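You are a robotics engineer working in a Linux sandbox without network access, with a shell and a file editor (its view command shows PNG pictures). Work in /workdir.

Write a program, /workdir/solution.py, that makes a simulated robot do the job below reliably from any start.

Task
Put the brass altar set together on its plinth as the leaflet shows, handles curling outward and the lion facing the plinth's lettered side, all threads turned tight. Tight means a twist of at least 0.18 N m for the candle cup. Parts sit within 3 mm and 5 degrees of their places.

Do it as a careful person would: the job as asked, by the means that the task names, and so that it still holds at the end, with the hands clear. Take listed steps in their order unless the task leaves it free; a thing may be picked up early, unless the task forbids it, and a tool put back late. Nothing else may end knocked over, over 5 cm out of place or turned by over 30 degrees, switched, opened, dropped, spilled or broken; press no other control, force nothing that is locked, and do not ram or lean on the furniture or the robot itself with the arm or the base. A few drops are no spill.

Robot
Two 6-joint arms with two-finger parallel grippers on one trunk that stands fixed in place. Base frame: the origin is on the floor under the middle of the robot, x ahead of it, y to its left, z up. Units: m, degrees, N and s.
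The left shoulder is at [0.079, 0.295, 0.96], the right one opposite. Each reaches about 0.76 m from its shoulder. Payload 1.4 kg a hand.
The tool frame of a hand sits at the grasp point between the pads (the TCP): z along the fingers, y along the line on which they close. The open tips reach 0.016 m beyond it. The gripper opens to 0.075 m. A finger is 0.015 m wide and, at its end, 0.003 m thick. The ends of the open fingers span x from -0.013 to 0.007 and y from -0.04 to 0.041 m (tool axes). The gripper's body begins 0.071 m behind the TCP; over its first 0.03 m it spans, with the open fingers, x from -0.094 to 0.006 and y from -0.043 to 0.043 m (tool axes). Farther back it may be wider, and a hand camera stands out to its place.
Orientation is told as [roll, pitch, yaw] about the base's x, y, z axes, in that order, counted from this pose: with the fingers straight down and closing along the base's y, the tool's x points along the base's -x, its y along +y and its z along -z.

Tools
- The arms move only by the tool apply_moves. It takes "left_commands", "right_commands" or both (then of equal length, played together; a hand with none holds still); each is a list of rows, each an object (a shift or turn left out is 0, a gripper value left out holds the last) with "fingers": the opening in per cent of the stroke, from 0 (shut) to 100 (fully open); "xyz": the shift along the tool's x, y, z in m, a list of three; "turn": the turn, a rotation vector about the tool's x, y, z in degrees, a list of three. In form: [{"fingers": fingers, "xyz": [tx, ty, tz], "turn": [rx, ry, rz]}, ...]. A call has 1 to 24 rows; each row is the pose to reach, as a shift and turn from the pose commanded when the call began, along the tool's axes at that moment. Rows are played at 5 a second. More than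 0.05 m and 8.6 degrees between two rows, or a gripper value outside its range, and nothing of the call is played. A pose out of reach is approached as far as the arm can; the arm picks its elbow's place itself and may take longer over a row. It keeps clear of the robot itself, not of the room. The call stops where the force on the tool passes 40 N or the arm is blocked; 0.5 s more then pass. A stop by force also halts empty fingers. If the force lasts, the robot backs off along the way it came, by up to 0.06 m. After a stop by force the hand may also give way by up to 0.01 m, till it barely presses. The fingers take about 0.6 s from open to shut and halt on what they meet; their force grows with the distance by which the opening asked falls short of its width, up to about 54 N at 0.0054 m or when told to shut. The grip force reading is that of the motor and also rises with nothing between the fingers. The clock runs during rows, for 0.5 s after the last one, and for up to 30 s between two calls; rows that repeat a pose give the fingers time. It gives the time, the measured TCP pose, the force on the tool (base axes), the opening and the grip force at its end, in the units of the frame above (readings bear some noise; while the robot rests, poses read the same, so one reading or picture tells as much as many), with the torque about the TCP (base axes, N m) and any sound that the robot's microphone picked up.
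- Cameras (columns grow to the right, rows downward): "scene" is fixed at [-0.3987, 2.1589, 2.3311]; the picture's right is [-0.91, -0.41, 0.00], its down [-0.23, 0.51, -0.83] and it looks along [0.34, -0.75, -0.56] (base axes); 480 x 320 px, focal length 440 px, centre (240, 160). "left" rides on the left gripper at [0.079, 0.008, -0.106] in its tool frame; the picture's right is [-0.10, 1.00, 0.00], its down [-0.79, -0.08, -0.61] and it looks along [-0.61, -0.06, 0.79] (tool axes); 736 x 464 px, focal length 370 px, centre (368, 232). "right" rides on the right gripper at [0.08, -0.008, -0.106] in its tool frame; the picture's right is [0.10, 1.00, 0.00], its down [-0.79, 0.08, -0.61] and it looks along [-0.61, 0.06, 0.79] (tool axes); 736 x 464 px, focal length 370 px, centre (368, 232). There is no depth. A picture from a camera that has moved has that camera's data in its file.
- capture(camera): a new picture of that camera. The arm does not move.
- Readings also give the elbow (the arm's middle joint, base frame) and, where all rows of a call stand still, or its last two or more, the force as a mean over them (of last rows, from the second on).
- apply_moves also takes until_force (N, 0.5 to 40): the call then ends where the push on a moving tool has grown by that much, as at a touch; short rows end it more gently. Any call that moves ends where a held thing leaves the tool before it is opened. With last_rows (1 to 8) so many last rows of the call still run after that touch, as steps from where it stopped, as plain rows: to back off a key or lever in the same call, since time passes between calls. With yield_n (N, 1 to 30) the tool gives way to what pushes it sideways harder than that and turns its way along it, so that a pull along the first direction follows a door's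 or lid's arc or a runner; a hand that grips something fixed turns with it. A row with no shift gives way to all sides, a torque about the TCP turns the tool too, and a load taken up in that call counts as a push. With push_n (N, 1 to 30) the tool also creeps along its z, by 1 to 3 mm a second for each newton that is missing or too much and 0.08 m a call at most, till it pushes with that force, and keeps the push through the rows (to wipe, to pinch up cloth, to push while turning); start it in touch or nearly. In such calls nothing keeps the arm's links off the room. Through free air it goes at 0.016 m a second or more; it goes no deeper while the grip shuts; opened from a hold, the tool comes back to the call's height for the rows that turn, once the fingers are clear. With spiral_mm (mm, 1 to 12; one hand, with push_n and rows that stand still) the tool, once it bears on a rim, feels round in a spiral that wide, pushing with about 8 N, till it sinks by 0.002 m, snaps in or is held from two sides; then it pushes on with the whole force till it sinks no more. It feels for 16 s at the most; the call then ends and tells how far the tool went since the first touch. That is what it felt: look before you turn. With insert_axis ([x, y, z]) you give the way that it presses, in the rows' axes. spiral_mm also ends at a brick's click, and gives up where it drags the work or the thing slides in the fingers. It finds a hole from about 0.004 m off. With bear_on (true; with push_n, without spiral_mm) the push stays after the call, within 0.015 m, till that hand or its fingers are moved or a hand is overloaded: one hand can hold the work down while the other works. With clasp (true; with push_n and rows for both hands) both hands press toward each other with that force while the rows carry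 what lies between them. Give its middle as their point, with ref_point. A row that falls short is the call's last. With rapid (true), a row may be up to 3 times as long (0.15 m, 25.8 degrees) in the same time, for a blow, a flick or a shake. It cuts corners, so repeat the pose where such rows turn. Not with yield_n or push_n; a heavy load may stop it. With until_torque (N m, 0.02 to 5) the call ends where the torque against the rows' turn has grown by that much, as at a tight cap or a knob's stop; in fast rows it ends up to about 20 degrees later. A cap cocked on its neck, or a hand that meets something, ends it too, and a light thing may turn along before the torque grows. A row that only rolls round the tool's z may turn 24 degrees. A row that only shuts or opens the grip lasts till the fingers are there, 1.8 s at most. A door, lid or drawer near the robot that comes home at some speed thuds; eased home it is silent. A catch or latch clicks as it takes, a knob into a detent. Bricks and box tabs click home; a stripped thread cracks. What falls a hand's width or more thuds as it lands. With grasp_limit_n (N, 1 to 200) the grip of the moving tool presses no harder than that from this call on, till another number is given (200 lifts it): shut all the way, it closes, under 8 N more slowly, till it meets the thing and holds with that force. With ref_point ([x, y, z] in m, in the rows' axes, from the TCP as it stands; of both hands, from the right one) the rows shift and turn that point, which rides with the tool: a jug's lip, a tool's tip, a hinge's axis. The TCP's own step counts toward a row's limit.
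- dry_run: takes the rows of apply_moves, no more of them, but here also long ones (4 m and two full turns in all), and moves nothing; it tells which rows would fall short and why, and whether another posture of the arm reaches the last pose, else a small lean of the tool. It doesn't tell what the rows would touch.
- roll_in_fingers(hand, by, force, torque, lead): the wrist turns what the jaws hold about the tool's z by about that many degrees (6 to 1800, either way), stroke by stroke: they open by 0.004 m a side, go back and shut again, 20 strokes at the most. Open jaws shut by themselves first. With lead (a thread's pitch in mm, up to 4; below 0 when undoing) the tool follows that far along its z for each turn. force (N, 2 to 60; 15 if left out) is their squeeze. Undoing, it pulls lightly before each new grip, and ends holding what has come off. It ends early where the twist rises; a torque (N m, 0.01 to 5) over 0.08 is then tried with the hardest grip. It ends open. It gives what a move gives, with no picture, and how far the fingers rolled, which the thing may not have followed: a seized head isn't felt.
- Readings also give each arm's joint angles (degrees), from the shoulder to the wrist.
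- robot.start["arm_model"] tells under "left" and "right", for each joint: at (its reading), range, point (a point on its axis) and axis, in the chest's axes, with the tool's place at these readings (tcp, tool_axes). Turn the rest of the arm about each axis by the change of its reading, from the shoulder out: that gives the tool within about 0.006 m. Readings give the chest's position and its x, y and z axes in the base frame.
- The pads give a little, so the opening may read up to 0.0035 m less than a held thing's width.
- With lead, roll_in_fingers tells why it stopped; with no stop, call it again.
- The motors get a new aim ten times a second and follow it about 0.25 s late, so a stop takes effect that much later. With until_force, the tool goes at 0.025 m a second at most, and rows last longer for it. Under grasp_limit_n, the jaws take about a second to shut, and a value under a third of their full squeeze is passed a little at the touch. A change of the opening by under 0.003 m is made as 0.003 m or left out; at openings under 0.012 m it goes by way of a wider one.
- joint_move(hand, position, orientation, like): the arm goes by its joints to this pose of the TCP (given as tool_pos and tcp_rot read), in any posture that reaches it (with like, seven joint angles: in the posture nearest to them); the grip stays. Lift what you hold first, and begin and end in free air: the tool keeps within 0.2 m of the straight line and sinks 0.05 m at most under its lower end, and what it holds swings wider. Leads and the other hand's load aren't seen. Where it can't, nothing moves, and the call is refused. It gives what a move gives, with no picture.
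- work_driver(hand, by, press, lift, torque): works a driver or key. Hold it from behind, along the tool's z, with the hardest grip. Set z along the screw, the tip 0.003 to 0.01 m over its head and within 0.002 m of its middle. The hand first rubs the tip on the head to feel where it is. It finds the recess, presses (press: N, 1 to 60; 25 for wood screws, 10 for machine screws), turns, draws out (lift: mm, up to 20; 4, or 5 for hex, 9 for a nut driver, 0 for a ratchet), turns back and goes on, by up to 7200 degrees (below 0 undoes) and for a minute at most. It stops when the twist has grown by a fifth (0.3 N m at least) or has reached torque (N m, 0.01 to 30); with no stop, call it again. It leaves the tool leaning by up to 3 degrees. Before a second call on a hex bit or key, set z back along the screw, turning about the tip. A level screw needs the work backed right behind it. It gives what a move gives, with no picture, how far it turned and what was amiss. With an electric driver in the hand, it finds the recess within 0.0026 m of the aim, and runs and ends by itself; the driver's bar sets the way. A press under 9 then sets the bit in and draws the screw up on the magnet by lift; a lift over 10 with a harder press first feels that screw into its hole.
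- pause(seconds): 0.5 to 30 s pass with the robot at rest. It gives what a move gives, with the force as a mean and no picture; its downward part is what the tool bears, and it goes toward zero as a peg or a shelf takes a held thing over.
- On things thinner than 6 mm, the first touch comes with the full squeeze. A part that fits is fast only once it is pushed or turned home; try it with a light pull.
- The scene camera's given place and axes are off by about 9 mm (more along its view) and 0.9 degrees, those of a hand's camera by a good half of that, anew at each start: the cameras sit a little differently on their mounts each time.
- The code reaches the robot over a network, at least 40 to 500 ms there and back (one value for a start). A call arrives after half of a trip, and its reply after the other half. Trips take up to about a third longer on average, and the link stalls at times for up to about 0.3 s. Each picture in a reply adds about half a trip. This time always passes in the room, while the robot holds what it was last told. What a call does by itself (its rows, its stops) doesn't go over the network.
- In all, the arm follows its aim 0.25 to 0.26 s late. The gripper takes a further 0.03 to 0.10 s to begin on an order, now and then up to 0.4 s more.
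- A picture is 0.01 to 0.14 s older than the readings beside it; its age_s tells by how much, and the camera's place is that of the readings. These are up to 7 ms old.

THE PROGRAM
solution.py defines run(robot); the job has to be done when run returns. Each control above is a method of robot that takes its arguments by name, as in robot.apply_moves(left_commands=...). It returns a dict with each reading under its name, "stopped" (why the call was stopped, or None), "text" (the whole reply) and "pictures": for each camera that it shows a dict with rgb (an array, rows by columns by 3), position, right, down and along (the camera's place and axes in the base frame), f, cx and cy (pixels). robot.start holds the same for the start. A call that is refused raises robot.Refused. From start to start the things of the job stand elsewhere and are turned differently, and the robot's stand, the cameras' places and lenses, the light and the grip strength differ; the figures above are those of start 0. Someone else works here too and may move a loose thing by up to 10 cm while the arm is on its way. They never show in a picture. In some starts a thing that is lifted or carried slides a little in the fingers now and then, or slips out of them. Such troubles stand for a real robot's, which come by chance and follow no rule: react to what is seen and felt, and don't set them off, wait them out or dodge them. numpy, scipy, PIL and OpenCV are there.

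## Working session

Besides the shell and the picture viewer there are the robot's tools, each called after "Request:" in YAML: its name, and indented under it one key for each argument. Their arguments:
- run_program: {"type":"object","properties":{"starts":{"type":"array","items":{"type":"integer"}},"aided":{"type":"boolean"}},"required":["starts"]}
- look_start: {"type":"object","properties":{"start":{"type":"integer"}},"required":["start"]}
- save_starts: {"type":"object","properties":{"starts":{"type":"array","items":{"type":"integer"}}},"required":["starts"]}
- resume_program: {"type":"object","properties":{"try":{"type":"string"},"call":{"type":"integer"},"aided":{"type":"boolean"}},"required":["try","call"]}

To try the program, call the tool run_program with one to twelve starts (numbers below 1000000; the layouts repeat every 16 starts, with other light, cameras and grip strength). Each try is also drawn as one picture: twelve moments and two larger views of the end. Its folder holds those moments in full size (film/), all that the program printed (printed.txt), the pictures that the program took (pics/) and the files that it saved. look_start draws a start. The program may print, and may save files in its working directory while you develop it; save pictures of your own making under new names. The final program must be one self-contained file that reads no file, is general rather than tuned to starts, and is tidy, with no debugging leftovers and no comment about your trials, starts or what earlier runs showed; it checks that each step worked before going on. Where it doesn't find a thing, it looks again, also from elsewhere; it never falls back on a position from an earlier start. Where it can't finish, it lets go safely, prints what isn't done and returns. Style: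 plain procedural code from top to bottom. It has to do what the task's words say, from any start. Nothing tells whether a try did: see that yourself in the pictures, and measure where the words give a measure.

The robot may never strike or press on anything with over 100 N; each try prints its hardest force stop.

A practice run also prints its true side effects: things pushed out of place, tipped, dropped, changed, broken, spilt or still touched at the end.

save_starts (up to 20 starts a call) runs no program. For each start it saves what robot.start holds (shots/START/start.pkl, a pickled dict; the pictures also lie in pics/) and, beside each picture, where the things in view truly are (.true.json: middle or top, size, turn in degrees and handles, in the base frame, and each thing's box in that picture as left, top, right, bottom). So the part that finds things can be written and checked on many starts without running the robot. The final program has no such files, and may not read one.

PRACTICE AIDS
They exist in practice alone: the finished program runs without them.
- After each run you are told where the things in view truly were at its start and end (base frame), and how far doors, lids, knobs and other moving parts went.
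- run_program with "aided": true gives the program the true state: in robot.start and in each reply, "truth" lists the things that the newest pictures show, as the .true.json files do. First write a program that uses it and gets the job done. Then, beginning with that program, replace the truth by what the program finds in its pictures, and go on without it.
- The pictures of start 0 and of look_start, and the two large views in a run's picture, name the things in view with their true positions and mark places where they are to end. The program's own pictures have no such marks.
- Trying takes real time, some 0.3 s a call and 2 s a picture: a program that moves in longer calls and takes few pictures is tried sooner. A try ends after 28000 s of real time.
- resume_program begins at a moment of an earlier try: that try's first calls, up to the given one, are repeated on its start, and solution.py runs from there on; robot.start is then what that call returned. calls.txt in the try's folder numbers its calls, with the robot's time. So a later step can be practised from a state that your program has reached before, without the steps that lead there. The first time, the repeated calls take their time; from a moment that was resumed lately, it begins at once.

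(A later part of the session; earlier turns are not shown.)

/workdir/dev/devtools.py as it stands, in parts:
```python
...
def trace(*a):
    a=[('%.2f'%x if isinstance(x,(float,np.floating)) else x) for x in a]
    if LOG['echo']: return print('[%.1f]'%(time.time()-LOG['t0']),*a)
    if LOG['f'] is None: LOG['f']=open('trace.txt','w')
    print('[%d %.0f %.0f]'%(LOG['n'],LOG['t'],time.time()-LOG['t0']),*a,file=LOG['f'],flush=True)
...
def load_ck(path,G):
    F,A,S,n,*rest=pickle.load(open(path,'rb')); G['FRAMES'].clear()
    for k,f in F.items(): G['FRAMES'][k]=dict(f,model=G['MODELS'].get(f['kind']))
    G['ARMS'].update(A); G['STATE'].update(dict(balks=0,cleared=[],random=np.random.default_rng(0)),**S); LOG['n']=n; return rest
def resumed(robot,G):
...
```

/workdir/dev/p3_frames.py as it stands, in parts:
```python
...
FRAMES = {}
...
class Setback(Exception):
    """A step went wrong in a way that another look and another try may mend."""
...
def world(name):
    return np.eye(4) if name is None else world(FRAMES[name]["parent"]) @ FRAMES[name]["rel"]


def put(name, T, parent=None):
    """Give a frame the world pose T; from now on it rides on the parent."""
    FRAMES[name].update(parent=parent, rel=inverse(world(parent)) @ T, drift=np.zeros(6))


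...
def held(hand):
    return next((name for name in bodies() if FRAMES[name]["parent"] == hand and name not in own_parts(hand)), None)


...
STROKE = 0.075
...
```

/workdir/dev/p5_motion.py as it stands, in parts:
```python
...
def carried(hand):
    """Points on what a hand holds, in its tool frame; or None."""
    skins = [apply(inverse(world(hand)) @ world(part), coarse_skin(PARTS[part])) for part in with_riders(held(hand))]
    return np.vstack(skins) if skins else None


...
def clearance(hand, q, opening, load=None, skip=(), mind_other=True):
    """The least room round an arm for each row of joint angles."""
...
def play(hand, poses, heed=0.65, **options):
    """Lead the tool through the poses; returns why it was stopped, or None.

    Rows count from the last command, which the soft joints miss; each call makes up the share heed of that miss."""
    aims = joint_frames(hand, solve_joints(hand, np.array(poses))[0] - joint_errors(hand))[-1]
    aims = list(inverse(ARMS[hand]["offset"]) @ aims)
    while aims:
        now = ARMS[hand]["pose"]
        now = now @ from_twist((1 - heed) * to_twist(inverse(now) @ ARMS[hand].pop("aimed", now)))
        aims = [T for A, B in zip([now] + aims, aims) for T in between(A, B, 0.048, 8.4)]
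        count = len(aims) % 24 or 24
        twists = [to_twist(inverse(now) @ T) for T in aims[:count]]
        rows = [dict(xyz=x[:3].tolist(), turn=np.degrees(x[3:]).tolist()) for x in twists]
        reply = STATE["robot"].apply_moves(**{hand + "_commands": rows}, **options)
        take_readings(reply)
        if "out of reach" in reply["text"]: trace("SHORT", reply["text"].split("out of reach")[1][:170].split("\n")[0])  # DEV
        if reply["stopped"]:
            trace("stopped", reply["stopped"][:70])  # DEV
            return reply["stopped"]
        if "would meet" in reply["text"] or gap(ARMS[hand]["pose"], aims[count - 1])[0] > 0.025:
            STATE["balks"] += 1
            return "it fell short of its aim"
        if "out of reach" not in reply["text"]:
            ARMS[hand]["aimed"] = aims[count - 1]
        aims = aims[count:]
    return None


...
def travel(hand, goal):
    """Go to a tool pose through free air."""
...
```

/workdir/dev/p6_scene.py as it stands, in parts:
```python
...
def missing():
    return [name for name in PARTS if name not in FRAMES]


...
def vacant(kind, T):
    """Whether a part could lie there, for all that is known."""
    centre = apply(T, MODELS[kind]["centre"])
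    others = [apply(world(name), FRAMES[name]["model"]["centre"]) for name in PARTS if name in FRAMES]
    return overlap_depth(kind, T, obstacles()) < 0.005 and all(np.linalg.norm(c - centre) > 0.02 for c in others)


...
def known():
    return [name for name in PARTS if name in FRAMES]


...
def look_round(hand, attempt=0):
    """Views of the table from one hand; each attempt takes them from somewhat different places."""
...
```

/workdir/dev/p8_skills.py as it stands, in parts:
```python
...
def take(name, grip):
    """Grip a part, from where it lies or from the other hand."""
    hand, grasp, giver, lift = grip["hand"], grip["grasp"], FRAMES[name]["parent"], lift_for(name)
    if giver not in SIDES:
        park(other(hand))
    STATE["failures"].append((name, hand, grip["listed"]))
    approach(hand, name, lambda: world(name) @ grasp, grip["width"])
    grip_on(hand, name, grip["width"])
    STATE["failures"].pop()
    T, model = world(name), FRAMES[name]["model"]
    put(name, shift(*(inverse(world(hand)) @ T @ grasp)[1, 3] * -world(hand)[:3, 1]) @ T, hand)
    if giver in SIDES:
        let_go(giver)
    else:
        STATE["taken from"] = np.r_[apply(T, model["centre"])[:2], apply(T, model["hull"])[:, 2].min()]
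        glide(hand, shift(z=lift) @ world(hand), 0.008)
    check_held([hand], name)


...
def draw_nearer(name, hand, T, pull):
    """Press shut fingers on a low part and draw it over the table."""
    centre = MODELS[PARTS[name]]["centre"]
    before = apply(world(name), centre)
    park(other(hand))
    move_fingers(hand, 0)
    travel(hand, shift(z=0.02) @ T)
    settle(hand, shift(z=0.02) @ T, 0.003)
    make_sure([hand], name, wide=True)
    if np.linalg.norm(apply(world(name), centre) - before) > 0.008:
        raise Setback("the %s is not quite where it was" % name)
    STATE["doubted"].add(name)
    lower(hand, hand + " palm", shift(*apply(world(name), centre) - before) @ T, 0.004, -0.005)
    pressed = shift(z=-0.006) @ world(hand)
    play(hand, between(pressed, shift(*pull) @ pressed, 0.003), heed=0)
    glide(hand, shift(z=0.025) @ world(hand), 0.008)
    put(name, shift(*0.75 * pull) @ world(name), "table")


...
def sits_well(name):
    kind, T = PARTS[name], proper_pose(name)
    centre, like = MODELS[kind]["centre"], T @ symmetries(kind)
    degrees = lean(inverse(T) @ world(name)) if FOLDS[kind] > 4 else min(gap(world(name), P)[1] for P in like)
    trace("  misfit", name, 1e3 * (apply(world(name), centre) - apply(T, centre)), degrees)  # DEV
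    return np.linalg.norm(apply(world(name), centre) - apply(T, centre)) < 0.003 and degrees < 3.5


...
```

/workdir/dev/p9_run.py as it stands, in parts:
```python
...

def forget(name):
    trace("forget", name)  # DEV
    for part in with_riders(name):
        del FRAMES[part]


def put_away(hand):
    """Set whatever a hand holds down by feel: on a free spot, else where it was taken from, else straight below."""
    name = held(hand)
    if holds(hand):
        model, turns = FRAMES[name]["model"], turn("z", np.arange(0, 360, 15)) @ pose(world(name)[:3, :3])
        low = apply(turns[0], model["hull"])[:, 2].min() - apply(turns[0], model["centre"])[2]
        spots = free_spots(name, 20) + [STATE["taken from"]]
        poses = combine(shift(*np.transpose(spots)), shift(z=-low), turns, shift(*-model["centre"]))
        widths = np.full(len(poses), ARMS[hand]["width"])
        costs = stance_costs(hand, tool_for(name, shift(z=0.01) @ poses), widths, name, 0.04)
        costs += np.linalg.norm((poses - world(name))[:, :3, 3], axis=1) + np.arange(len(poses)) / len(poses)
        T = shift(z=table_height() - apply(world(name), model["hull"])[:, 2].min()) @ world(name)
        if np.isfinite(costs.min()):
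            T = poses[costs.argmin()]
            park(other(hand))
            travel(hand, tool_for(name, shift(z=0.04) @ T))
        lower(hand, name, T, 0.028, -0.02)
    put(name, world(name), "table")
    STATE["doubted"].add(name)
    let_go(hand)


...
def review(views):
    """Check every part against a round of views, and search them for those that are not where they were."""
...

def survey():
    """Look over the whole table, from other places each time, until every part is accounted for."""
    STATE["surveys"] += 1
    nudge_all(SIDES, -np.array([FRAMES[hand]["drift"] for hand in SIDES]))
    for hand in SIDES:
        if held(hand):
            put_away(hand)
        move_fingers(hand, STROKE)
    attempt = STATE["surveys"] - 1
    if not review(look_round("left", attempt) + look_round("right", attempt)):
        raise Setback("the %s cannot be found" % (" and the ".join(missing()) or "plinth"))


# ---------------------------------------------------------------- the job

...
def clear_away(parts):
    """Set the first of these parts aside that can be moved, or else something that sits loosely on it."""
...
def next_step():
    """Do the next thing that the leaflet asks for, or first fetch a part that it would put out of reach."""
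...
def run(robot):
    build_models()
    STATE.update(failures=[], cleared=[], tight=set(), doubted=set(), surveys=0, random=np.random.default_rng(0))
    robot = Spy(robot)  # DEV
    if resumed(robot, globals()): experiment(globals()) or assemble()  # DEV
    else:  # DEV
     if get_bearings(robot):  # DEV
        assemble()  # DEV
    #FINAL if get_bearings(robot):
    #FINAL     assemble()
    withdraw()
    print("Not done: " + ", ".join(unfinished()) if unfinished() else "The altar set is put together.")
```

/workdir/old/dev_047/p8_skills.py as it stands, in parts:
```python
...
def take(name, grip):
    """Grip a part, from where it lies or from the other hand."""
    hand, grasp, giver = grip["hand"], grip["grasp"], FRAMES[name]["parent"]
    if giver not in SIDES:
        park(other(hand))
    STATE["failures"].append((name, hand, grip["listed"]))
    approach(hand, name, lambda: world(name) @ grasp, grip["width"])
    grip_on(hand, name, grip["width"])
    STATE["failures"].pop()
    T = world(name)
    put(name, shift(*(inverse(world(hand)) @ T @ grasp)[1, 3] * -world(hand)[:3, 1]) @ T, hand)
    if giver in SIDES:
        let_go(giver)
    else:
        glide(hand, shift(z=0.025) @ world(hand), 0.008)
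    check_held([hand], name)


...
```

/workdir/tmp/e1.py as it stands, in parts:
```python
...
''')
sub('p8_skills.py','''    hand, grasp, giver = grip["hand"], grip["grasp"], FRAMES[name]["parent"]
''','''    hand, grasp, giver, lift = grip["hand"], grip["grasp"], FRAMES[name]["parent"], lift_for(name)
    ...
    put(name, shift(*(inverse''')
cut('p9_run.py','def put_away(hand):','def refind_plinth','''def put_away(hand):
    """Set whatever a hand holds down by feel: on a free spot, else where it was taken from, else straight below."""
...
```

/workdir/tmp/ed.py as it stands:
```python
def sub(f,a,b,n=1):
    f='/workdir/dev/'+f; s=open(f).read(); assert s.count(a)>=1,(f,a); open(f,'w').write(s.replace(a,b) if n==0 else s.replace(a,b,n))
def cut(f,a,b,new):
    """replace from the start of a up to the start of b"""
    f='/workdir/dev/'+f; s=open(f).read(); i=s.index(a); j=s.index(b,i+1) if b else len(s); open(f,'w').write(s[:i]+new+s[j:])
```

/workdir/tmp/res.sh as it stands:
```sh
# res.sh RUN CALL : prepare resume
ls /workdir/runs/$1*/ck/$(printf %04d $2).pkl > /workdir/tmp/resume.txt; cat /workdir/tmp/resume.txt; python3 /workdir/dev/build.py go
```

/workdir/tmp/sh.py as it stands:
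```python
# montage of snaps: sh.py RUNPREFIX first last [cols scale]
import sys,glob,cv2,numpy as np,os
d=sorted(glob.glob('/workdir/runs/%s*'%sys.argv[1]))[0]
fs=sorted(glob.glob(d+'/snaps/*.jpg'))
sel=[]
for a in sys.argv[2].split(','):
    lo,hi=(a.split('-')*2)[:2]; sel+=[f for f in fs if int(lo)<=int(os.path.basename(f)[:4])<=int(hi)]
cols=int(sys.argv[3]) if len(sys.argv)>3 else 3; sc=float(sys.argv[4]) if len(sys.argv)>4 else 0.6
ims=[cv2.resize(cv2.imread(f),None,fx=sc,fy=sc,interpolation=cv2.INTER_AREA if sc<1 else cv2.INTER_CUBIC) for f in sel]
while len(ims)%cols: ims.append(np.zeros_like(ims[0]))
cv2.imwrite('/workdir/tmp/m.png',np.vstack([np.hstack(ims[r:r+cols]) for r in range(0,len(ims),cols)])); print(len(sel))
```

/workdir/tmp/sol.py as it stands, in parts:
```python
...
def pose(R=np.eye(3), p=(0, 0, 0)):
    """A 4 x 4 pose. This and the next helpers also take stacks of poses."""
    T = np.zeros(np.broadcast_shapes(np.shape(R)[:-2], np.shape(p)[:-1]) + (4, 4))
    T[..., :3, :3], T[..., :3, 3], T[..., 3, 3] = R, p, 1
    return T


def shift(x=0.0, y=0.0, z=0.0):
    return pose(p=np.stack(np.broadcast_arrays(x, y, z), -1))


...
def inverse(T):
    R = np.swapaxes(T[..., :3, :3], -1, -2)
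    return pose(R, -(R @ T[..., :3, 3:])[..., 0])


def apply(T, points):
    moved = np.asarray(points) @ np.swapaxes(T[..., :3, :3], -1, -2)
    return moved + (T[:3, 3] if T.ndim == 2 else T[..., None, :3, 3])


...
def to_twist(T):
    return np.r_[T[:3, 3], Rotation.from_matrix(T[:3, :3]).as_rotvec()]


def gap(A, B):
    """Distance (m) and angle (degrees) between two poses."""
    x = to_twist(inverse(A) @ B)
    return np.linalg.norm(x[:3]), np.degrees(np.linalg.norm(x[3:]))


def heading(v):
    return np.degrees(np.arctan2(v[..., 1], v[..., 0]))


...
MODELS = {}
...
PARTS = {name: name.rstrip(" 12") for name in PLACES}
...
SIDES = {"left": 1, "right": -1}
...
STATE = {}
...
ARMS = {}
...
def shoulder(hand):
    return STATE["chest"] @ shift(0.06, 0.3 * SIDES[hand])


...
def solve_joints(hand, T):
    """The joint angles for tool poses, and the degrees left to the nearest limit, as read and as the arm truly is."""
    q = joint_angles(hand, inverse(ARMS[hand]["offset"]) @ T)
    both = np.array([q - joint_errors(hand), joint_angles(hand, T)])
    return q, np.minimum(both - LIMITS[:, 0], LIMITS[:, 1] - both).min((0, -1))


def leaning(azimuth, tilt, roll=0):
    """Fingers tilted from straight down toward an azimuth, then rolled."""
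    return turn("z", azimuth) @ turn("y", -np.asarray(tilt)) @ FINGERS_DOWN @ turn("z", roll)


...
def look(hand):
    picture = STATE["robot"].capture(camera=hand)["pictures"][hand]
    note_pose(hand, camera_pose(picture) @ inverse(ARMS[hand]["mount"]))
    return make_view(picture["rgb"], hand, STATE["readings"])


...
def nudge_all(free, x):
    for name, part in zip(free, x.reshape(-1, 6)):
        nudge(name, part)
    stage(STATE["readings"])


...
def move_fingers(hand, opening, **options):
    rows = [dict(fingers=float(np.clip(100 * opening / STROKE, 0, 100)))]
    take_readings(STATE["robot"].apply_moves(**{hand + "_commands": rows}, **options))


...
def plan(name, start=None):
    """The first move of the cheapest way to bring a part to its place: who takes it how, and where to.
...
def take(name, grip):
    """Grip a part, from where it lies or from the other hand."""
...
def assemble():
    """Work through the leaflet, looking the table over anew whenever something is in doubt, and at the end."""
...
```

```bash
cd /workdir; grep -E "^\[(171|175|176|324) " runs/051_start79/trace.txt | grep -vE "lock|misfit" | cut -c1-230 | head -24; ls runs/051_start79/snaps | awk -F'[a-z]' '$1>130 && $1<385' | tr '\n' ' '; python3 tmp/sh.py 051_start79 175-176 2 0.9; grep -E "^(41[89]|42[0-6]) " runs/051_start83/calls.log | cut -c1-200; grep -n -E "^ *(4[3-6][0-9])" runs/051_start83/calls.txt | sed -n 15,36p | cut -c1-160
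```

```text
[171 352 1217] review 12 censer 0.89/641 ash cup 0.97/358 handle 1 0.97/570 handle 2 0.00/521 lid 0.93/397 candlestick 1 0.93/922 candlestick 2 0.95/1049 drip pan 1 0.97/471 drip pan 2 0.98/366 candle cup 1 0.97/268 candle cup 2 0
[171 352 1218]   confirm handle 2 0.00 518
[171 352 1218] forget handle 2
[171 352 1218]   confirm handle 2 0.12 85
[171 352 1219]   try handle 0.72 89.80 [0.58 0.23] 0.70 326 0.56
[171 352 1220]   try handle 0.62 93.68 [0.55 0.26] 0.25 506 0.25
[171 352 1220]   try handle 0.57 151.88 [0.4  0.24] 0.32 485 0.37
[171 352 1221]   try handle 0.54 93.68 [0.55 0.22] 0.47 465 0.41
[171 352 1221]   try handle 0.53 89.80 [0.58 0.13] 0.25 298 0.23
[171 352 1222]   try handle 0.50 89.80 [0.55 0.22] 0.28 285 0.23
[171 352 1222] CK censer
[171 352 1223] MOVE handle 2 left table 4.65 8.00 9.87 9.87
[175 383 1266]   see [0.83 0.82 0.83 0.84] handle 2 0.21/197 plinth 0.98/251 rings 0.96/79 [ 0.03  0.11 -0.24 -0.03 -0.16 -0.08] [-1.36  3.17  0.06 -0.06 -0.08  8.9 ]
[176 383 1273]   see [0.82 0.82 0.82 0.82] handle 2 0.19/198 plinth 0.99/249 rings 0.96/78 [ 0.04  0.11 -0.23 -0.04 -0.18 -0.09] [-1.39  3.2   0.06 -0.05 -0.07  8.76]
[176 383 1273] SETBACK the handle 2 is not where it should be
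[324 713 1853] review 12 censer 0.92/922 ash cup 0.98/352 handle 1 0.96/688 handle 2 0.53/400 lid 0.95/290 candlestick 1 0.94/1096 candlestick 2 0.94/1164 drip pan 1 0.97/493 drip pan 2 0.99/357 candle cup 1 0.98/224 candle cup 2 
[324 713 1854]   confirm handle 2 0.68 390
[324 713 1854] forget handle 2
[324 713 1854]   confirm handle 2 0.05 236
[324 713 1855]   try handle 0.76 89.80 [0.58 0.23] 0.68 387 0.56
[324 713 1855]   try handle 0.69 89.80 [ 0.76 -0.26] 0.00 259 0.00
[324 713 1855]   try handle 0.65 89.80 [ 0.76 -0.27] 0.00 257 0.00
[324 713 1856]   try handle 0.65 89.80 [ 0.92 -0.66] 0.23 270 0.15
[324 713 1856]   try handle 0.65 93.68 [0.58 0.23] 0.94 385 0.83
0132a.jpg 0140a.jpg 0175a.jpg 0176a.jpg 0207a.jpg 0208a.jpg 0240a.jpg 0241a.jpg 0272a.jpg 0273a.jpg 0296a.jpg 0297a.jpg 0329a.jpg 0374a.jpg 0376a.jpg 2
418 right 4 [1.2, 0.9, -4.6] [0.02, -0.04, 0.0] [19.0, 46.2, 0.0, 106.2, -47.2, 121.1, -0.9] 0.0228 
420 right 3 [2.2, 0.9, -4.0] [0.03, -0.04, -0.02] [19.2, 35.2, 0.0, 106.4, -35.3, 121.1, -1.0] 0.0228 
421 right 24 [1.0, 0.5, -3.7] [-0.11, 0.08, -0.01] [54.9, 5.2, 0.0, 89.8, -25.9, 110.4, 7.4] 0.0228 
422 right 24 [-0.2, -0.3, -1.8] [0.02, -0.02, 0.03] [58.5, 82.4, 0.0, 20.2, -1.0, 117.1, -1.2] 0.0228 
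423 right 2 [-0.3, 0.3, 4.3] [-0.1, 0.14, 0.04] [58.3, 73.7, 0.0, 40.8, -17.6, 117.2, -0.8] 0.0228 
424 right 2 [-0.8, 0.6, 0.3] [0.13, -0.14, -0.02] [58.3, 74.2, 0.0, 42.0, -12.8, 117.2, -1.0] 0.0228 
425 left 12 [-2.7, -1.5, 0.1] [0.03, -0.01, -0.04] [-20.5, 43.8, 0.0, 75.3, 66.4, 44.6, -72.4] 0.0356 
444:444 818.0 s capture
445:445 825.0 s apply_moves
446:446 826.0 s apply_moves
447:447 829.5 s apply_moves
448:448 835.1 s apply_moves
449:449 835.4 s capture
450:450 838.5 s apply_moves
451:451 838.8 s capture
452:452 840.7 s apply_moves
453:453 841.9 s apply_moves
454:454 843.0 s apply_moves
455:455 844.2 s apply_moves
456:456 845.9 s apply_moves
457:457 846.2 s capture
458:458 851.6 s apply_moves
459:459 856.7 s apply_moves
460:460 857.0 s capture
461:461 857.5 s capture
462:462 862.7 s apply_moves
463:463 863.1 s capture
464:464 863.6 s capture
465:465 867.0 s apply_moves
```

View /workdir/tmp/m.png

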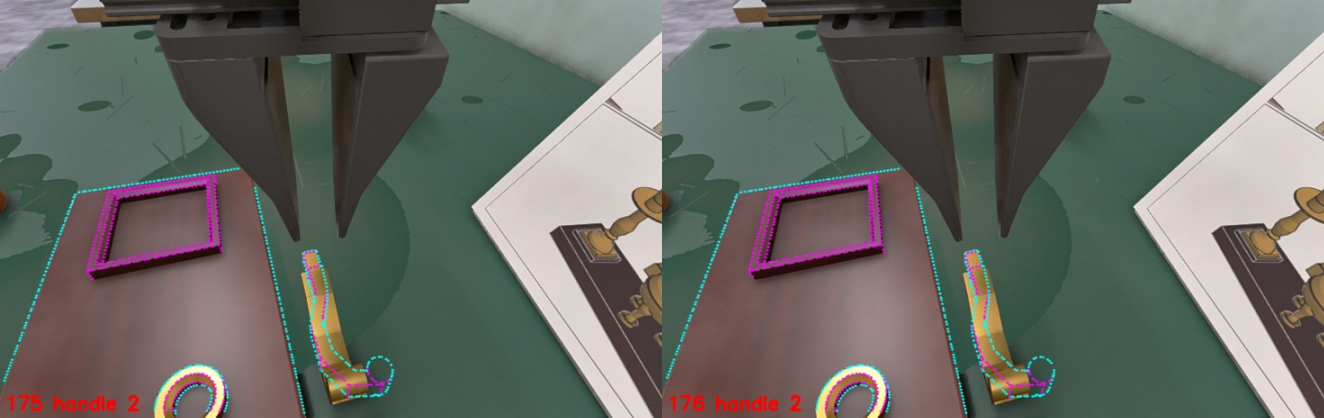

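```bash
cd /workdir; grep -c "fell short" runs/04[4-9]*/trace.txt runs/05*/trace.txt | grep -v ":0"; grep -E "^\[(41[6-9]|42[0-9]|43[0-3]) " runs/051_start83/trace.txt | cut -c1-200; grep -h SHORT runs/048*/trace.txt runs/051*/trace.txt | cut -c1-220 | head; sed -n 420,450p runs/051_start83/calls.txt | tr '\n' ';'
```

```text
runs/048_start60/trace.txt:1
runs/051_start83/trace.txt:2
[416 768 2133] grasp error [-0.48 -0.03 -0.03  0.   -0.15  0.08]
[417 769 2135] closed 22.80 24.00 60.00
[419 771 2139]   see [1.19 0.77 0.81 1.18] candlestick 2 0.72/208 [0. 0. 0. 0. 0. 0.] [-0.11 -0.74 -0.2   0.12 -0.46 -0.43]
[422 788 2170] SETBACK the right arm was stopped on its way: it fell short of its aim
[422 788 2170] CK candlestick 2
[422 788 2170] MOVE candlestick 2 right place 0.54 24.00 80.09 79.27
[423 789 2174] SETBACK the right arm was stopped on its way: it fell short of its aim
[423 789 2174] CK candlestick 2
[423 789 2174] MOVE candlestick 2 right place 0.54 24.00 84.29 79.27
[424 791 2179]   watch 1.30 0.25 [-0.4   0.8   0.44] 0.01
[427 795 2200]   see [0.81 1.35] censer 0.73/85 handle 2 0.76/175 candlestick 2 0.75/362 plinth 0.90/67 rings 0.86/53 [ 0.24  0.23  0.39  0.27 -0.2   0.17] [ 0.23 -0.02 -0.18 -0.11  0.08  0.12] [ 0.88
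[431 801 2219]   see [1.36] censer 0.73/89 handle 2 0.76/166 candlestick 2 0.75/367 plinth 0.93/68 rings 0.88/54 [ 0.37  0.33  0.4   0.2  -0.18  0.15] [ 0.22 -0.03 -0.19 -0.09  0.12  0.14] [ 0.31  0.3
[431 801 2220]   lower [-8.42 -3.51  7.74] 0.00 3.07 [-2.2, -0.5, -1.2]
[432 804 2225]   lower [-7.94 -3.91  6.39] 0.65 2.70 [-0.5, 2.3, -1.2]
[433 805 2229]   lower [-5.86 -4.27  6.06] 2.33 2.29 [-1.8, -0.3, 1.3]
[221 387 1382] SHORT , approached as far as the arm can: row 7 (row 7: the arm would meet the robot's body; short by 0.003 m and 3.0 degrees)
420 776.4 s apply_moves;421 782.1 s apply_moves;422 787.9 s apply_moves;423 789.4 s apply_moves;424 790.9 s apply_moves;425 794.6 s apply_moves;426 795.0 s capture;427 795.5 s capture;428 799.6 s apply_moves;429 800.8 s apply_moves;430 801.1 s capture;431 801.6 s capture;432 803.8 s apply_moves;433 804.9 s apply_moves;434 805.9 s apply_moves;435 806.9 s apply_moves;436 809.9 s apply_moves;437 811.0 s apply_moves;438 811.3 s capture;439 811.8 s capture;440 814.4 s apply_moves;441 815.9 s apply_moves;442 817.1 s apply_moves;443 817.5 s capture;444 818.0 s capture;445 825.0 s apply_moves;446 826.0 s apply_moves;447 829.5 s apply_moves;448 835.1 s apply_moves;449 835.4 s capture;450 838.5 s apply_moves;
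```

```bash
cd /workdir; grep -E "^\[(43[3-9]|44[0-9]|45[0-9]|46[0-9]) " runs/051_start83/trace.txt | cut -c1-150; grep -E "^(42[89]|43[0-9]) " runs/051_start83/calls.log | cut -c1-200; grep -B3 -A3 "fell short" runs/048_start60/trace.txt | cut -c1-150; ls runs/051_start83/ck | tr '\n' ' '; python3 tmp/sh.py 051_start83 427-431 2 0.9
```

```text
[433 805 2229]   lower [-5.86 -4.27  6.06] 2.33 2.29 [-1.8, -0.3, 1.3]
[434 806 2232]   lower [-3.76 -2.32  4.76] 3.03 1.54 [-0.6, 1.2, -0.2]
[435 807 2235]   lower [-2.44 -0.93  3.57] 3.31 1.01 [-2.8, -3.6, 0.0]
[436 810 2245]   lower [-2.94 -0.93  0.21] 1.14 0.96 [0.4, 1.3, -0.6]
[439 811 2253]   see [1.38] censer 0.78/113 handle 2 0.78/129 candlestick 2 0.75/356 plinth 0.93/66 rings 0.83/63 [ 0.33  0.38  0.35  0.1  -0.19  0.18
[439 811 2253] seated? [-0.65  0.22  0.84] 0.10
[444 817 2272]   see [1.48 1.49] censer 0.68/155 ash cup 0.59/13 handle 2 0.76/173 lid 0.81/142 candlestick 2 0.89/346 plinth 0.93/66 rings 0.87/64 [ 
[444 817 2273] PLACED candlestick 2
[444 817 2273]   misfit candlestick 2 [-0.61 -0.38  0.54] 0.81
[444 817 2273] CK drip pan 1
[444 817 2274] MOVE drip pan 1 right place 0.28 23.80 35.00 34.87
[449 835 2303]   see [1.47 1.45] candlestick 1 0.55/8 drip pan 2 0.84/148 drip pan 1 0.86/146 plinth 0.70/35 rings 0.82/19 [-0.17  0.14 -0.09  0.05  0
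[451 838 2309]   see [1.56] candlestick 1 0.50/7 drip pan 2 0.76/129 drip pan 1 0.97/169 plinth 0.66/40 rings 0.76/14 [-0.1   0.12 -0.06 -0.01  0.2  -
[454 843 2314] grasp error [ 0.42  0.75  0.22 -0.15  0.41  0.04]
[455 844 2316] closed 22.80 23.80 60.30
[457 846 2321]   see [1.31 1.32] candlestick 1 0.51/8 drip pan 2 0.75/116 drip pan 1 0.77/158 plinth 0.69/29 rings 0.82/25 [-0.09  0.28 -0.   -0.01  0
[458 852 2331]   watch 1.83 0.30 [-0.05  0.9   0.44] 0.01
[461 857 2349]   see [1.62 1.62] censer 0.87/172 ash cup 0.58/9 handle 1 0.72/47 handle 2 0.95/56 lid 0.92/197 candlestick 1 0.96/233 candle cup 1 0.9
[464 863 2367]   see [1.6] censer 0.81/173 ash cup 0.53/12 handle 1 0.79/58 handle 2 0.93/57 lid 0.89/195 candlestick 1 0.96/221 candle cup 1 0.95/59 
[464 863 2368]   lower [-0.83 -0.02 36.26] 0.00 0.64 [1.6, 2.0, 0.0]
[465 867 2375]   lower [-1.07 -0.06 33.95] -0.32 0.46 [2.6, 1.9, 0.2]
[466 868 2377]   lower [-0.93 -0.97 29.86] -2.25 0.45 [0.5, 0.3, -1.8]
[467 869 2380]   lower [-0.68 -0.57 30.16] -0.42 0.37 [-1.3, -0.2, -1.4]
[468 870 2382]   lower [-0.22 -0.06 28.2 ] -1.77 0.27 [1.7, 2.0, -0.4]
[469 871 2385]   lower [ 0.1   0.51 28.43] 1.34 0.22 [3.5, 2.0, -0.8]
428 right 2 [1.0, 2.5, 1.3] [0.07, 0.22, 0.07] [58.1, 73.5, 0.0, 45.0, -17.2, 117.2, -2.0] 0.0228 
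429 right 2 [-2.2, -0.5, -1.2] [0.14, -0.02, 0.0] [58.1, 73.5, 0.0, 45.0, -17.3, 117.0, -2.3] 0.0228 
432 right 1 [-0.5, 2.3, -1.2] [0.05, 0.14, 0.02] [58.0, 73.5, 0.0, 45.6, -18.3, 116.9, -2.3] 0.0228 
433 right 1 [-1.8, -0.3, 1.3] [0.07, 0.13, 0.01] [57.9, 73.8, 0.0, 45.5, -19.0, 116.9, -2.8] 0.0228 
434 right 1 [-0.6, 1.2, -0.2] [0.05, 0.08, -0.01] [57.9, 74.3, 0.0, 45.4, -20.3, 116.9, -3.2] 0.0228 
435 right 1 [-2.8, -3.6, 0.0] [0.06, -0.04, 0.01] [58.0, 75.0, 0.0, 44.9, -21.1, 117.1, -3.4] 0.0228 
436 right 11 [0.4, 1.3, -0.6] [0.1, -0.01, 0.0] [57.9, 75.0, 0.0, 45.8, -22.2, 116.7, -3.4] 0.0228 
437 right 1 [-0.1, 2.0, -0.3] [0.1, 0.03, 0.07] [57.9, 75.0, 0.0, 45.8, -22.2, 116.7, -3.4] 0.0228 
[217 364 1337] CK handle 1
[217 364 1346] MOVE handle 1 left other hand 2.03 8.00 1.19 46.23
[221 387 1382] SHORT , approached as far as the arm can: row 7 (row 7: the arm would meet the robot's body; short by 0.003 m and 3.0 degrees)
[221 387 1382] SETBACK the left arm was stopped on its way: it fell short of its aim
[221 387 1382] CK handle 1
[221 387 1391] MOVE handle 1 left other hand 2.06 8.00 10.18 85.84
[224 396 1405]   see [1.61 1.61] handle 1 0.97/139 plinth 0.90/28 rings 0.92/34 [ 0.17 -0.   -0.08 -0.12  0.13  0.01] [-1.07 -0.19  0.04 -0.15  0.05  
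0028.pkl 0065.pkl 0094.pkl 0130.pkl 0163.pkl 0215.pkl 0247.pkl 0282.pkl 0329.pkl 0368.pkl 0405.pkl 0422.pkl 0423.pkl 0444.pkl 0490.pkl 0538.pkl 0571.pkl 0630.pkl 0731.pkl 0769.pkl 4
```

View /workdir/tmp/m.png

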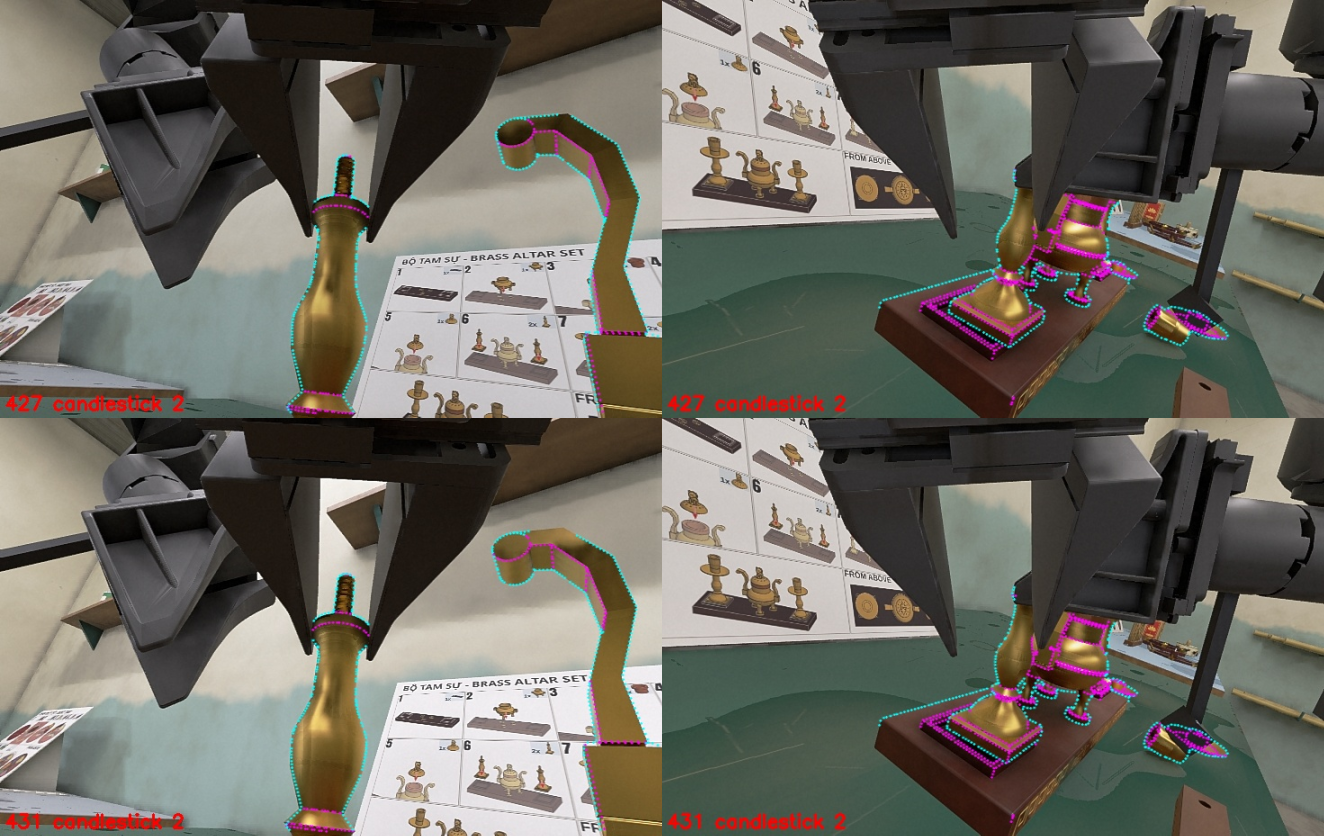

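```bash
cd /workdir; cat > tmp/e2.py <<'E'
import sys; sys.path.insert(0,'tmp')
from ed import *
sub('p5_motion.py','''    Rows count from the last command, which the soft joints miss; each call makes up the share heed of that miss."""
''','''    Rows count from the last command and along its axes, and the soft joints miss it; each call makes up the share
    heed of that miss."""
''')
sub('p5_motion.py','''        now = ARMS[hand]["pose"]
        now = now @''','''        now = ARMS[hand]["pose"]
        axes = ARMS[hand].pop("axes", now[:3, :3])
        now = now @''')
sub('p5_motion.py','''        twists = [to_twist(inverse(now) @ T) for T in aims[:count]]
        rows = [dict(xyz=x[:3].tolist(), turn=np.degrees(x[3:]).tolist()) for x in twists]
''','''        use = now[:3, :3] if STATE.get("old") else axes  # DEV
        rows = [dict(xyz=((T - now)[:3, 3] @ use).tolist(), turn=np.degrees(to_twist(inverse(now) @ T)[3:]).tolist())
                for T in aims[:count]]
''')
sub('p5_motion.py','''        if "would meet" in reply["text"] or gap(''','''        if "out of reach" not in reply["text"]:
            ARMS[hand].update(aimed=aims[count - 1], axes=axes @ (inverse(now) @ aims[count - 1])[:3, :3])
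            if gap(now, aims[count - 1])[0] > 0.1: trace("  miss", hand, 1e3 * gap(now, aims[count - 1])[0], 1e3 * gap(ARMS[hand]["pose"], aims[count - 1])[0], gap(ARMS[hand]["pose"], aims[count - 1])[1], gap(pose(ARMS[hand]["axes"]), ARMS[hand]["pose"])[1])  # DEV
        if "would meet" in reply["text"] or gap(''')
sub('p5_motion.py','''        if "out of reach" not in reply["text"]:
            ARMS[hand]["aimed"] = aims[count - 1]
''','')
E
python3 tmp/e2.py; sed -n '/^def play/,/^def between/p' dev/p5_motion.py
cat > tmp/exp.py <<'E'
# A/B: end-of-travel misses, loaded with a candlestick
def _exp():
    hand='right'; name='candlestick 1'
    m=plan(name); trace('plan',m['grip']['hand'],m['to']); hand=m['grip']['hand']
    take(name,m['grip']); rng=np.random.default_rng(1); goals=[]
    while len(goals)<12:
        T=shoulder(hand)@shift(rng.uniform(0.25,0.6),SIDES[hand]*rng.uniform(-0.45,0.2),rng.uniform(0.05,0.12)); T=T@leaning(heading((T-shoulder(hand))[:3,3])+rng.uniform(-20,20),rng.uniform(10,80))
        q,mg=solve_joints(hand,T)
        if mg>8 and clearance(hand,q[None],0.03,carried(hand))[0]>0.024 and (not goals or gap(goals[-1],T)[0]>0.25): goals.append(T)
    for old in (False,True):
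        STATE['old']=old; trace('SCHEME',old)
        for T in goals:
            try: travel(hand,T)
            except Setback as e: trace('SETBACK',e)
    STATE['old']=False
_exp()
E
touch tmp/exp_on; bash tmp/res.sh 051_start83 28; sed -n 26,30p runs/051_start83/calls.txt
```

```text
def play(hand, poses, heed=0.65, **options):
    """Lead the tool through the poses; returns why it was stopped, or None.

    Rows count from the last command and along its axes, and the soft joints miss it; each call makes up the share
    heed of that miss."""
    aims = joint_frames(hand, solve_joints(hand, np.array(poses))[0] - joint_errors(hand))[-1]
    aims = list(inverse(ARMS[hand]["offset"]) @ aims)
    while aims:
        now = ARMS[hand]["pose"]
        axes = ARMS[hand].pop("axes", now[:3, :3])
        now = now @ from_twist((1 - heed) * to_twist(inverse(now) @ ARMS[hand].pop("aimed", now)))
        aims = [T for A, B in zip([now] + aims, aims) for T in between(A, B, 0.048, 8.4)]
        count = len(aims) % 24 or 24
        use = now[:3, :3] if STATE.get("old") else axes  # DEV
        rows = [dict(xyz=((T - now)[:3, 3] @ use).tolist(), turn=np.degrees(to_twist(inverse(now) @ T)[3:]).tolist())
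                for T in aims[:count]]
        reply = STATE["robot"].apply_moves(**{hand + "_commands": rows}, **options)
        take_readings(reply)
        if "out of reach" in reply["text"]: trace("SHORT", reply["text"].split("out of reach")[1][:170].split("\n")[0])  # DEV
        if reply["stopped"]:
            trace("stopped", reply["stopped"][:70])  # DEV
            return reply["stopped"]
        if "out of reach" not in reply["text"]:
            ARMS[hand].update(aimed=aims[count - 1], axes=axes @ (inverse(now) @ aims[count - 1])[:3, :3])
            if gap(now, aims[count - 1])[0] > 0.1: trace("  miss", hand, 1e3 * gap(now, aims[count - 1])[0], 1e3 * gap(ARMS[hand]["pose"], aims[count - 1])[0], gap(ARMS[hand]["pose"], aims[count - 1])[1], gap(pose(ARMS[hand]["axes"]), ARMS[hand]["pose"])[1])  # DEV
        if "would meet" in reply["text"] or gap(ARMS[hand]["pose"], aims[count - 1])[0] > 0.025:
            STATE["balks"] += 1
            return "it fell short of its aim"
        aims = aims[count:]
    return None


def between(A, B, step=0.02, angle=6.0):
/workdir/runs/051_start83/ck/0028.pkl
26 43.7 s capture
27 46.1 s apply_moves
28 46.4 s capture
29 80.4 s apply_moves
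30 81.8 s apply_moves
```

Request:
resume_program:
  try: "051_start83"
  call: 28

```text
start 83: the program ran to its end; ended at 203 s after 64 calls; force stops 0; side effects: none; picture: runs/052_start83/film.png
truly, at the start (base frame, m): wooden plinth middle [0.505, 0.15, 0.757], turned -90.0 degrees; brass censer middle [0.659, 0.326, 0.788], turned -81.0 degrees; copper ash cup middle [0.51, 0.418, 0.763], turned -8.0 degrees; lion lid middle [0.364, 0.343, 0.771], turned -115.0 degrees; curled handle middle [0.402, 0.211, 0.747], turned -169.0 degrees; brass candlestick middle [0.543, -0.332, 0.806], turned -116.0 degrees; drip pan middle [0.358, -0.043, 0.748], turned -135.0 degrees; curled handle middle [0.649, 0.107, 0.747], turned 111.0 degrees; brass candlestick middle [0.637, -0.192, 0.806], turned 137.0 degrees; drip pan middle [0.489, -0.153, 0.748], turned -23.0 degrees; candle cup middle [0.614, 0.208, 0.755], turned 34.0 degrees; candle cup middle [0.39, 0.057, 0.755], turned -165.0 degrees
truly, at the end (base frame, m): wooden plinth middle [0.505, 0.15, 0.757], turned -90.0 degrees; brass censer middle [0.659, 0.326, 0.788], turned -81.0 degrees; copper ash cup middle [0.51, 0.418, 0.763], turned -8.0 degrees; lion lid middle [0.364, 0.343, 0.771], turned -115.0 degrees; curled handle middle [0.402, 0.211, 0.747], turned -169.0 degrees; brass candlestick middle [0.465, -0.287, 0.806], turned -153.0 degrees; drip pan middle [0.358, -0.043, 0.748], turned -135.0 degrees; curled handle middle [0.649, 0.107, 0.747], turned 111.0 degrees; brass candlestick middle [0.637, -0.192, 0.806], turned 137.0 degrees; drip pan middle [0.489, -0.153, 0.748], turned -23.0 degrees; candle cup middle [0.614, 0.208, 0.755], turned 34.0 degrees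; candle cup middle [0.39, 0.057, 0.755], turned -165.0 degrees
Not done: censer, ash cup, handle 1, handle 2, lid, candlestick 1, candlestick 2, drip pan 1, drip pan 2, candle cup 1, candle cup 2
```

```bash
cd /workdir; rm tmp/exp_on; grep -E "miss|SCHEME|SETB|SHORT" runs/052*/trace.txt | cut -c1-100
```

```text
[30 57 74]   miss right 354.06 4.19 0.29 0.29
[43 71 93] SCHEME False
[44 76 101]   miss right 244.35 1.72 0.30 1.12
[45 80 109]   miss right 444.41 12.98 2.98 3.53
[46 85 114]   miss right 372.16 3.77 1.33 2.88
[47 90 122]   miss right 560.88 5.41 2.19 2.91
[48 94 127]   miss right 311.45 5.42 1.13 1.74
[49 97 131]   miss right 263.97 6.15 1.12 3.10
[50 100 135]   miss right 284.31 10.20 2.10 0.79
[51 104 141]   miss right 306.36 7.36 1.62 2.92
[52 110 149]   miss right 508.73 9.63 2.01 1.70
[53 113 153]   miss right 284.29 2.60 0.73 2.44
[54 116 159]   miss right 305.37 6.50 1.50 3.47
[55 122 167]   miss right 523.13 5.22 2.28 1.71
[55 122 167] SCHEME True
[57 129 176]   miss right 443.51 9.29 2.34 3.29
[58 133 181]   miss right 373.54 8.05 1.45 2.86
[59 139 190]   miss right 562.55 8.96 2.16 2.70
[60 142 195]   miss right 313.01 6.46 0.69 2.07
[61 145 199]   miss right 262.19 3.93 1.02 3.16
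[62 149 204]   miss right 284.17 4.79 1.86 1.01
[63 152 209]   miss right 306.15 3.79 1.31 2.80
[64 158 217]   miss right 509.89 9.75 2.14 1.64
[65 162 224]   miss right 285.07 6.37 0.55 2.14
[66 165 231]   miss right 303.48 3.25 1.43 3.24
[67 171 241]   miss right 522.32 9.82 2.29 1.49
[68 174 247]   miss right 279.31 5.42 1.11 2.25
[92 203 296]   miss right 367.97 1.55 0.58 0.39
```

```bash
cd /workdir; cat > tmp/e3.py <<'E'
import sys; sys.path.insert(0,'tmp')
from ed import *
sub('p9_run.py','''            else:
                forget(name)
        if not seated''','''            else:
                STATE["last seen"][name] = centre_of(name)
                forget(name)
        if not seated''')
cut('p9_run.py','def survey():','# ---------------------------------------------------------------- the job','''def uncover():
    """Set aside a loose part that lies where a missing one was last seen."""
    spots = [spot for name, spot in STATE["last seen"].items() if name not in FRAMES]
    clear_away(part for part in known() if FRAMES[part]["parent"] == "table"
               and any(np.hypot(*(centre_of(part) - spot)[:2]) < 0.08 for spot in spots))


def survey():
    """Look over the whole table: from where the hands stand, then from other places each time."""
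    attempt, sought = STATE["surveys"], missing()
    STATE["surveys"] += 1
    nudge_all(SIDES, -np.array([FRAMES[hand]["drift"] for hand in SIDES]))
    for hand in SIDES:
        if held(hand):
            put_away(hand)
        move_fingers(hand, STROKE)
    if not review([look(hand) for hand in SIDES] + look_round("left", attempt) + look_round("right", attempt)):
        if sought:
            uncover()
        raise Setback("the %s cannot be found" % (" and the ".join(missing()) or "plinth"))


''')
sub('p9_run.py','''    STATE.update(failures=[], cleared=[], tight=set(), doubted=set(), surveys=0, random=np.random.default_rng(0))
''','''    STATE.update(failures=[], cleared=[], last_seen={}, tight=set(), doubted=set(), surveys=0,
                 random=np.random.default_rng(0))
''')
sub('p9_run.py','STATE["last seen"]','STATE["last_seen"]',0)
sub('p9_run.py','STATE["taken from"]','STATE["taken_from"]',0)
sub('p8_skills.py','STATE["taken from"] = np.r_[apply(T, model["centre"])[:2], apply(T, model["hull"])[:, 2].min()]','STATE["taken_from"] = np.r_[centre_of(name)[:2], apply(T, FRAMES[name]["model"]["hull"])[:, 2].min()]')
sub('p8_skills.py','''    T, model = world(name), FRAMES[name]["model"]
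''','''    T = world(name)
''')
sub('p3_frames.py','''def put(name, T, parent=None):''','''def centre_of(name):
    return apply(world(name), FRAMES[name]["model"]["centre"])


def put(name, T, parent=None):''')
sub('p6_scene.py','''    others = [apply(world(name), FRAMES[name]["model"]["centre"]) for name in PARTS if name in FRAMES]
''','''    others = [centre_of(name) for name in known()]
''')
sub('p8_skills.py','''    centre = MODELS[PARTS[name]]["centre"]
    before = apply(world(name), centre)
''','''    before = centre_of(name)
''')
sub('p8_skills.py','np.linalg.norm(apply(world(name), centre) - before) > 0.008','np.linalg.norm(centre_of(name) - before) > 0.008')
sub('p8_skills.py','shift(*apply(world(name), centre) - before) @ T','shift(*centre_of(name) - before) @ T')
sub('p8_skills.py','return np.linalg.norm(apply(world(name), centre) - apply(T, centre)) < 0.003','return np.linalg.norm(centre_of(name) - apply(T, centre)) < 0.003')
E
python3 tmp/e3.py; sed -i 's/dict(balks=0,cleared=\[\],/dict(balks=0,cleared=[],last_seen={},/' dev/devtools.py
cat > tmp/exp.py <<'E'
try: next_step()
except Setback as e: trace('SETBACK',e)
E
touch tmp/exp_on; bash tmp/res.sh 051_start83 405; sed -n 404,406p runs/051_start83/calls.txt
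```

```text
/workdir/runs/051_start83/ck/0405.pkl
404 742.1 s capture
405 742.6 s capture
406 754.7 s apply_moves
```

Request:
resume_program:
  try: "051_start83"
  call: 405

```text
start 83: the program ran to its end; ended at 839 s after 46 calls; force stops 0; side effects: none; picture: runs/053_start83/film.png
truly, at the start (base frame, m): wooden plinth middle [0.505, 0.15, 0.757], turned -90.0 degrees; brass censer middle [0.659, 0.326, 0.788], turned -81.0 degrees; copper ash cup middle [0.51, 0.418, 0.763], turned -8.0 degrees; lion lid middle [0.364, 0.343, 0.771], turned -115.0 degrees; curled handle middle [0.402, 0.211, 0.747], turned -169.0 degrees; brass candlestick middle [0.543, -0.332, 0.806], turned -116.0 degrees; drip pan middle [0.358, -0.043, 0.748], turned -135.0 degrees; curled handle middle [0.649, 0.107, 0.747], turned 111.0 degrees; brass candlestick middle [0.637, -0.192, 0.806], turned 137.0 degrees; drip pan middle [0.489, -0.153, 0.748], turned -23.0 degrees; candle cup middle [0.614, 0.208, 0.755], turned 34.0 degrees; candle cup middle [0.39, 0.057, 0.755], turned -165.0 degrees
truly, at the end (base frame, m): wooden plinth middle [0.505, 0.15, 0.757], turned -90.0 degrees; brass censer middle [0.506, 0.15, 0.815], turned -91.0 degrees; copper ash cup middle [0.506, 0.15, 0.853], turned -38.0 degrees; lion lid middle [0.506, 0.15, 0.899], turned -90.0 degrees; curled handle middle [0.506, 0.205, 0.86], turned 90.0 degrees; brass candlestick middle [0.505, 0.02, 0.833], turned -90.0 degrees; drip pan middle [0.358, -0.043, 0.748], turned -135.0 degrees; curled handle middle [0.505, 0.095, 0.86], turned -91.0 degrees; brass candlestick middle [0.505, 0.279, 0.833], turned 180.0 degrees; drip pan middle [0.489, -0.153, 0.748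], turned -23.0 degrees; candle cup middle [0.419, 0.478, 0.758], turned 138.0 degrees; candle cup middle [0.39, 0.057, 0.755], turned -165.0 degrees
Not done: drip pan 1, drip pan 2, candle cup 1, candle cup 2
```

```bash
cd /workdir; grep -E "miss|SCHEME|SETB|SHORT|lower|seated|PLACED" runs/053*/trace.txt | cut -c1-120;  grep -E "^(41[89]|42[0-9]) " runs/053*/calls.log | cut -c1-200
```

```text
[406 756 1096]   miss left 475.31 2.79 0.58 0.58
[408 761 1103]   miss right 200.95 3.18 1.16 1.16
[421 784 1136]   miss right 536.89 14.29 3.67 5.20
[422 789 1143]   miss right 462.45 9.23 0.63 3.90
[423 793 1149]   miss left 344.75 2.79 0.66 0.41
[429 799 1166]   lower [-0.28  0.94 19.51] 0.00 0.40 [-3.4, -6.6, -2.4]
[430 802 1169]   lower [-1.26 -0.18 15.46] -0.56 0.35 [-1.6, -3.5, -1.7]
[431 804 1171]   lower [-0.71 -0.57 11.55] -2.19 0.27 [1.5, 3.1, -3.0]
[432 805 1172]   lower [-0.36 -1.88  9.12] -1.53 0.55 [-0.5, -0.9, -1.8]
[433 806 1173]   lower [-0.02 -2.27  8.92] -0.56 0.53 [0.7, 0.9, -2.6]
[434 807 1175]   lower [-0.44 -2.61  5.73] -3.07 0.53 [-2.5, -3.6, -1.7]
[435 808 1177]   lower [ 0.34 -2.16  4.53] -2.27 0.46 [-2.6, -3.8, -1.7]
[436 809 1179]   lower [-0.11 -1.81  3.85] -0.95 0.34 [-1.0, -2.5, -2.8]
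[437 810 1181]   lower [-0.27  0.62  3.4 ] 0.60 0.26 [-3.6, -5.5, -0.7]
[438 811 1184]   lower [1.08 1.   3.65] 2.86 0.59 [1.0, 2.3, -0.1]
[439 812 1186]   lower [1.23 1.41 3.29] 4.13 0.79 [-1.0, 0.9, 0.5]
[440 815 1192]   lower [0.46 1.2  0.16] 1.38 0.62 [0.2, -0.4, -1.7]
[443 816 1198] seated? [-0.95  0.33  1.38] 1.38
[448 823 1210] PLACED candlestick 2
[449 830 1215]   miss left 344.87 2.62 0.68 0.64
[450 833 1218]   miss right 253.83 4.96 1.28 0.44
[451 838 1223]   miss right 704.79 6.25 0.56 0.53
418 right 4 [-1.0, 0.6, -3.2] [0.02, -0.07, 0.01] [19.1, 45.9, 0.0, 107.1, -48.0, 121.3, -1.0] 0.0228 
420 right 3 [-0.4, -0.4, -5.0] [0.0, -0.07, -0.06] [19.3, 35.1, 0.0, 106.6, -35.5, 121.3, -0.9] 0.0228 
421 right 24 [-0.5, 0.3, -5.0] [-0.1, 0.05, 0.01] [53.4, 7.4, 0.0, 87.0, -25.9, 108.8, 7.7] 0.0228 
422 right 24 [-0.3, -2.3, -2.7] [-0.04, 0.03, -0.01] [58.5, 68.7, 0.0, 52.1, -19.9, 117.1, -1.7] 0.0228 
423 left 12 [-3.2, -1.8, 0.8] [0.02, 0.04, 0.01] [-20.4, 43.7, 0.0, 75.6, 66.0, 44.5, -71.9] 0.0356 
426 right 2 [-3.1, -4.3, -2.2] [0.03, 0.03, 0.04] [58.3, 71.9, 0.0, 46.4, -18.7, 117.6, -1.9] 0.0228 
427 right 1 [-3.4, -6.6, -2.4] [0.03, -0.01, 0.03] [58.2, 73.0, 0.0, 43.7, -16.5, 117.5, -1.9] 0.0228 
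```

```bash
cd /workdir; python3 - <<'E'
import sys; sys.path.insert(0,'tmp')
from ed import *
sub('p5_motion.py','''        use = now[:3, :3] if STATE.get("old") else axes  # DEV
''','')
sub('p5_motion.py','@ use).tolist()','@ axes).tolist()')
E
cat > tmp/exp.py <<'E'
class _End(BaseException): pass
_co=carry_out
def carry_out(n,m):
    if m['to']=='place' and n in ('censer','handle 1'): raise _End()
    _co(n,m)
try: assemble()
except _End: pass
E
ls runs/051_start79/ck runs/051_start76/ck | tr '\n' ' '; bash tmp/res.sh 051_start79 171; sed -n 170,172p runs/051_start79/calls.txt
```

```text
runs/051_start76/ck: 0028.pkl 0044.pkl 0074.pkl 0106.pkl 0146.pkl 0161.pkl 0191.pkl 0207.pkl 0423.pkl 0451.pkl 0488.pkl 0522.pkl 0554.pkl 0584.pkl 0658.pkl 0693.pkl 0732.pkl 0790.pkl 0857.pkl 0903.pkl 0915.pkl 0946.pkl 0987.pkl 1001.pkl 1032.pkl 1067.pkl 1166.pkl 1205.pkl  runs/051_start79/ck: 0028.pkl 0075.pkl 0125.pkl 0141.pkl 0171.pkl 0203.pkl 0235.pkl 0268.pkl 0292.pkl 0324.pkl 0370.pkl 0409.pkl 0442.pkl 0480.pkl 0525.pkl 0557.pkl 0591.pkl 0638.pkl 0678.pkl 0722.pkl 0763.pkl 0806.pkl 0852.pkl 0891.pkl 0991.pkl 1030.pkl /workdir/runs/051_start79/ck/0171.pkl
170 351.8 s apply_moves
171 352.3 s capture
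172 377.6 s apply_moves
```

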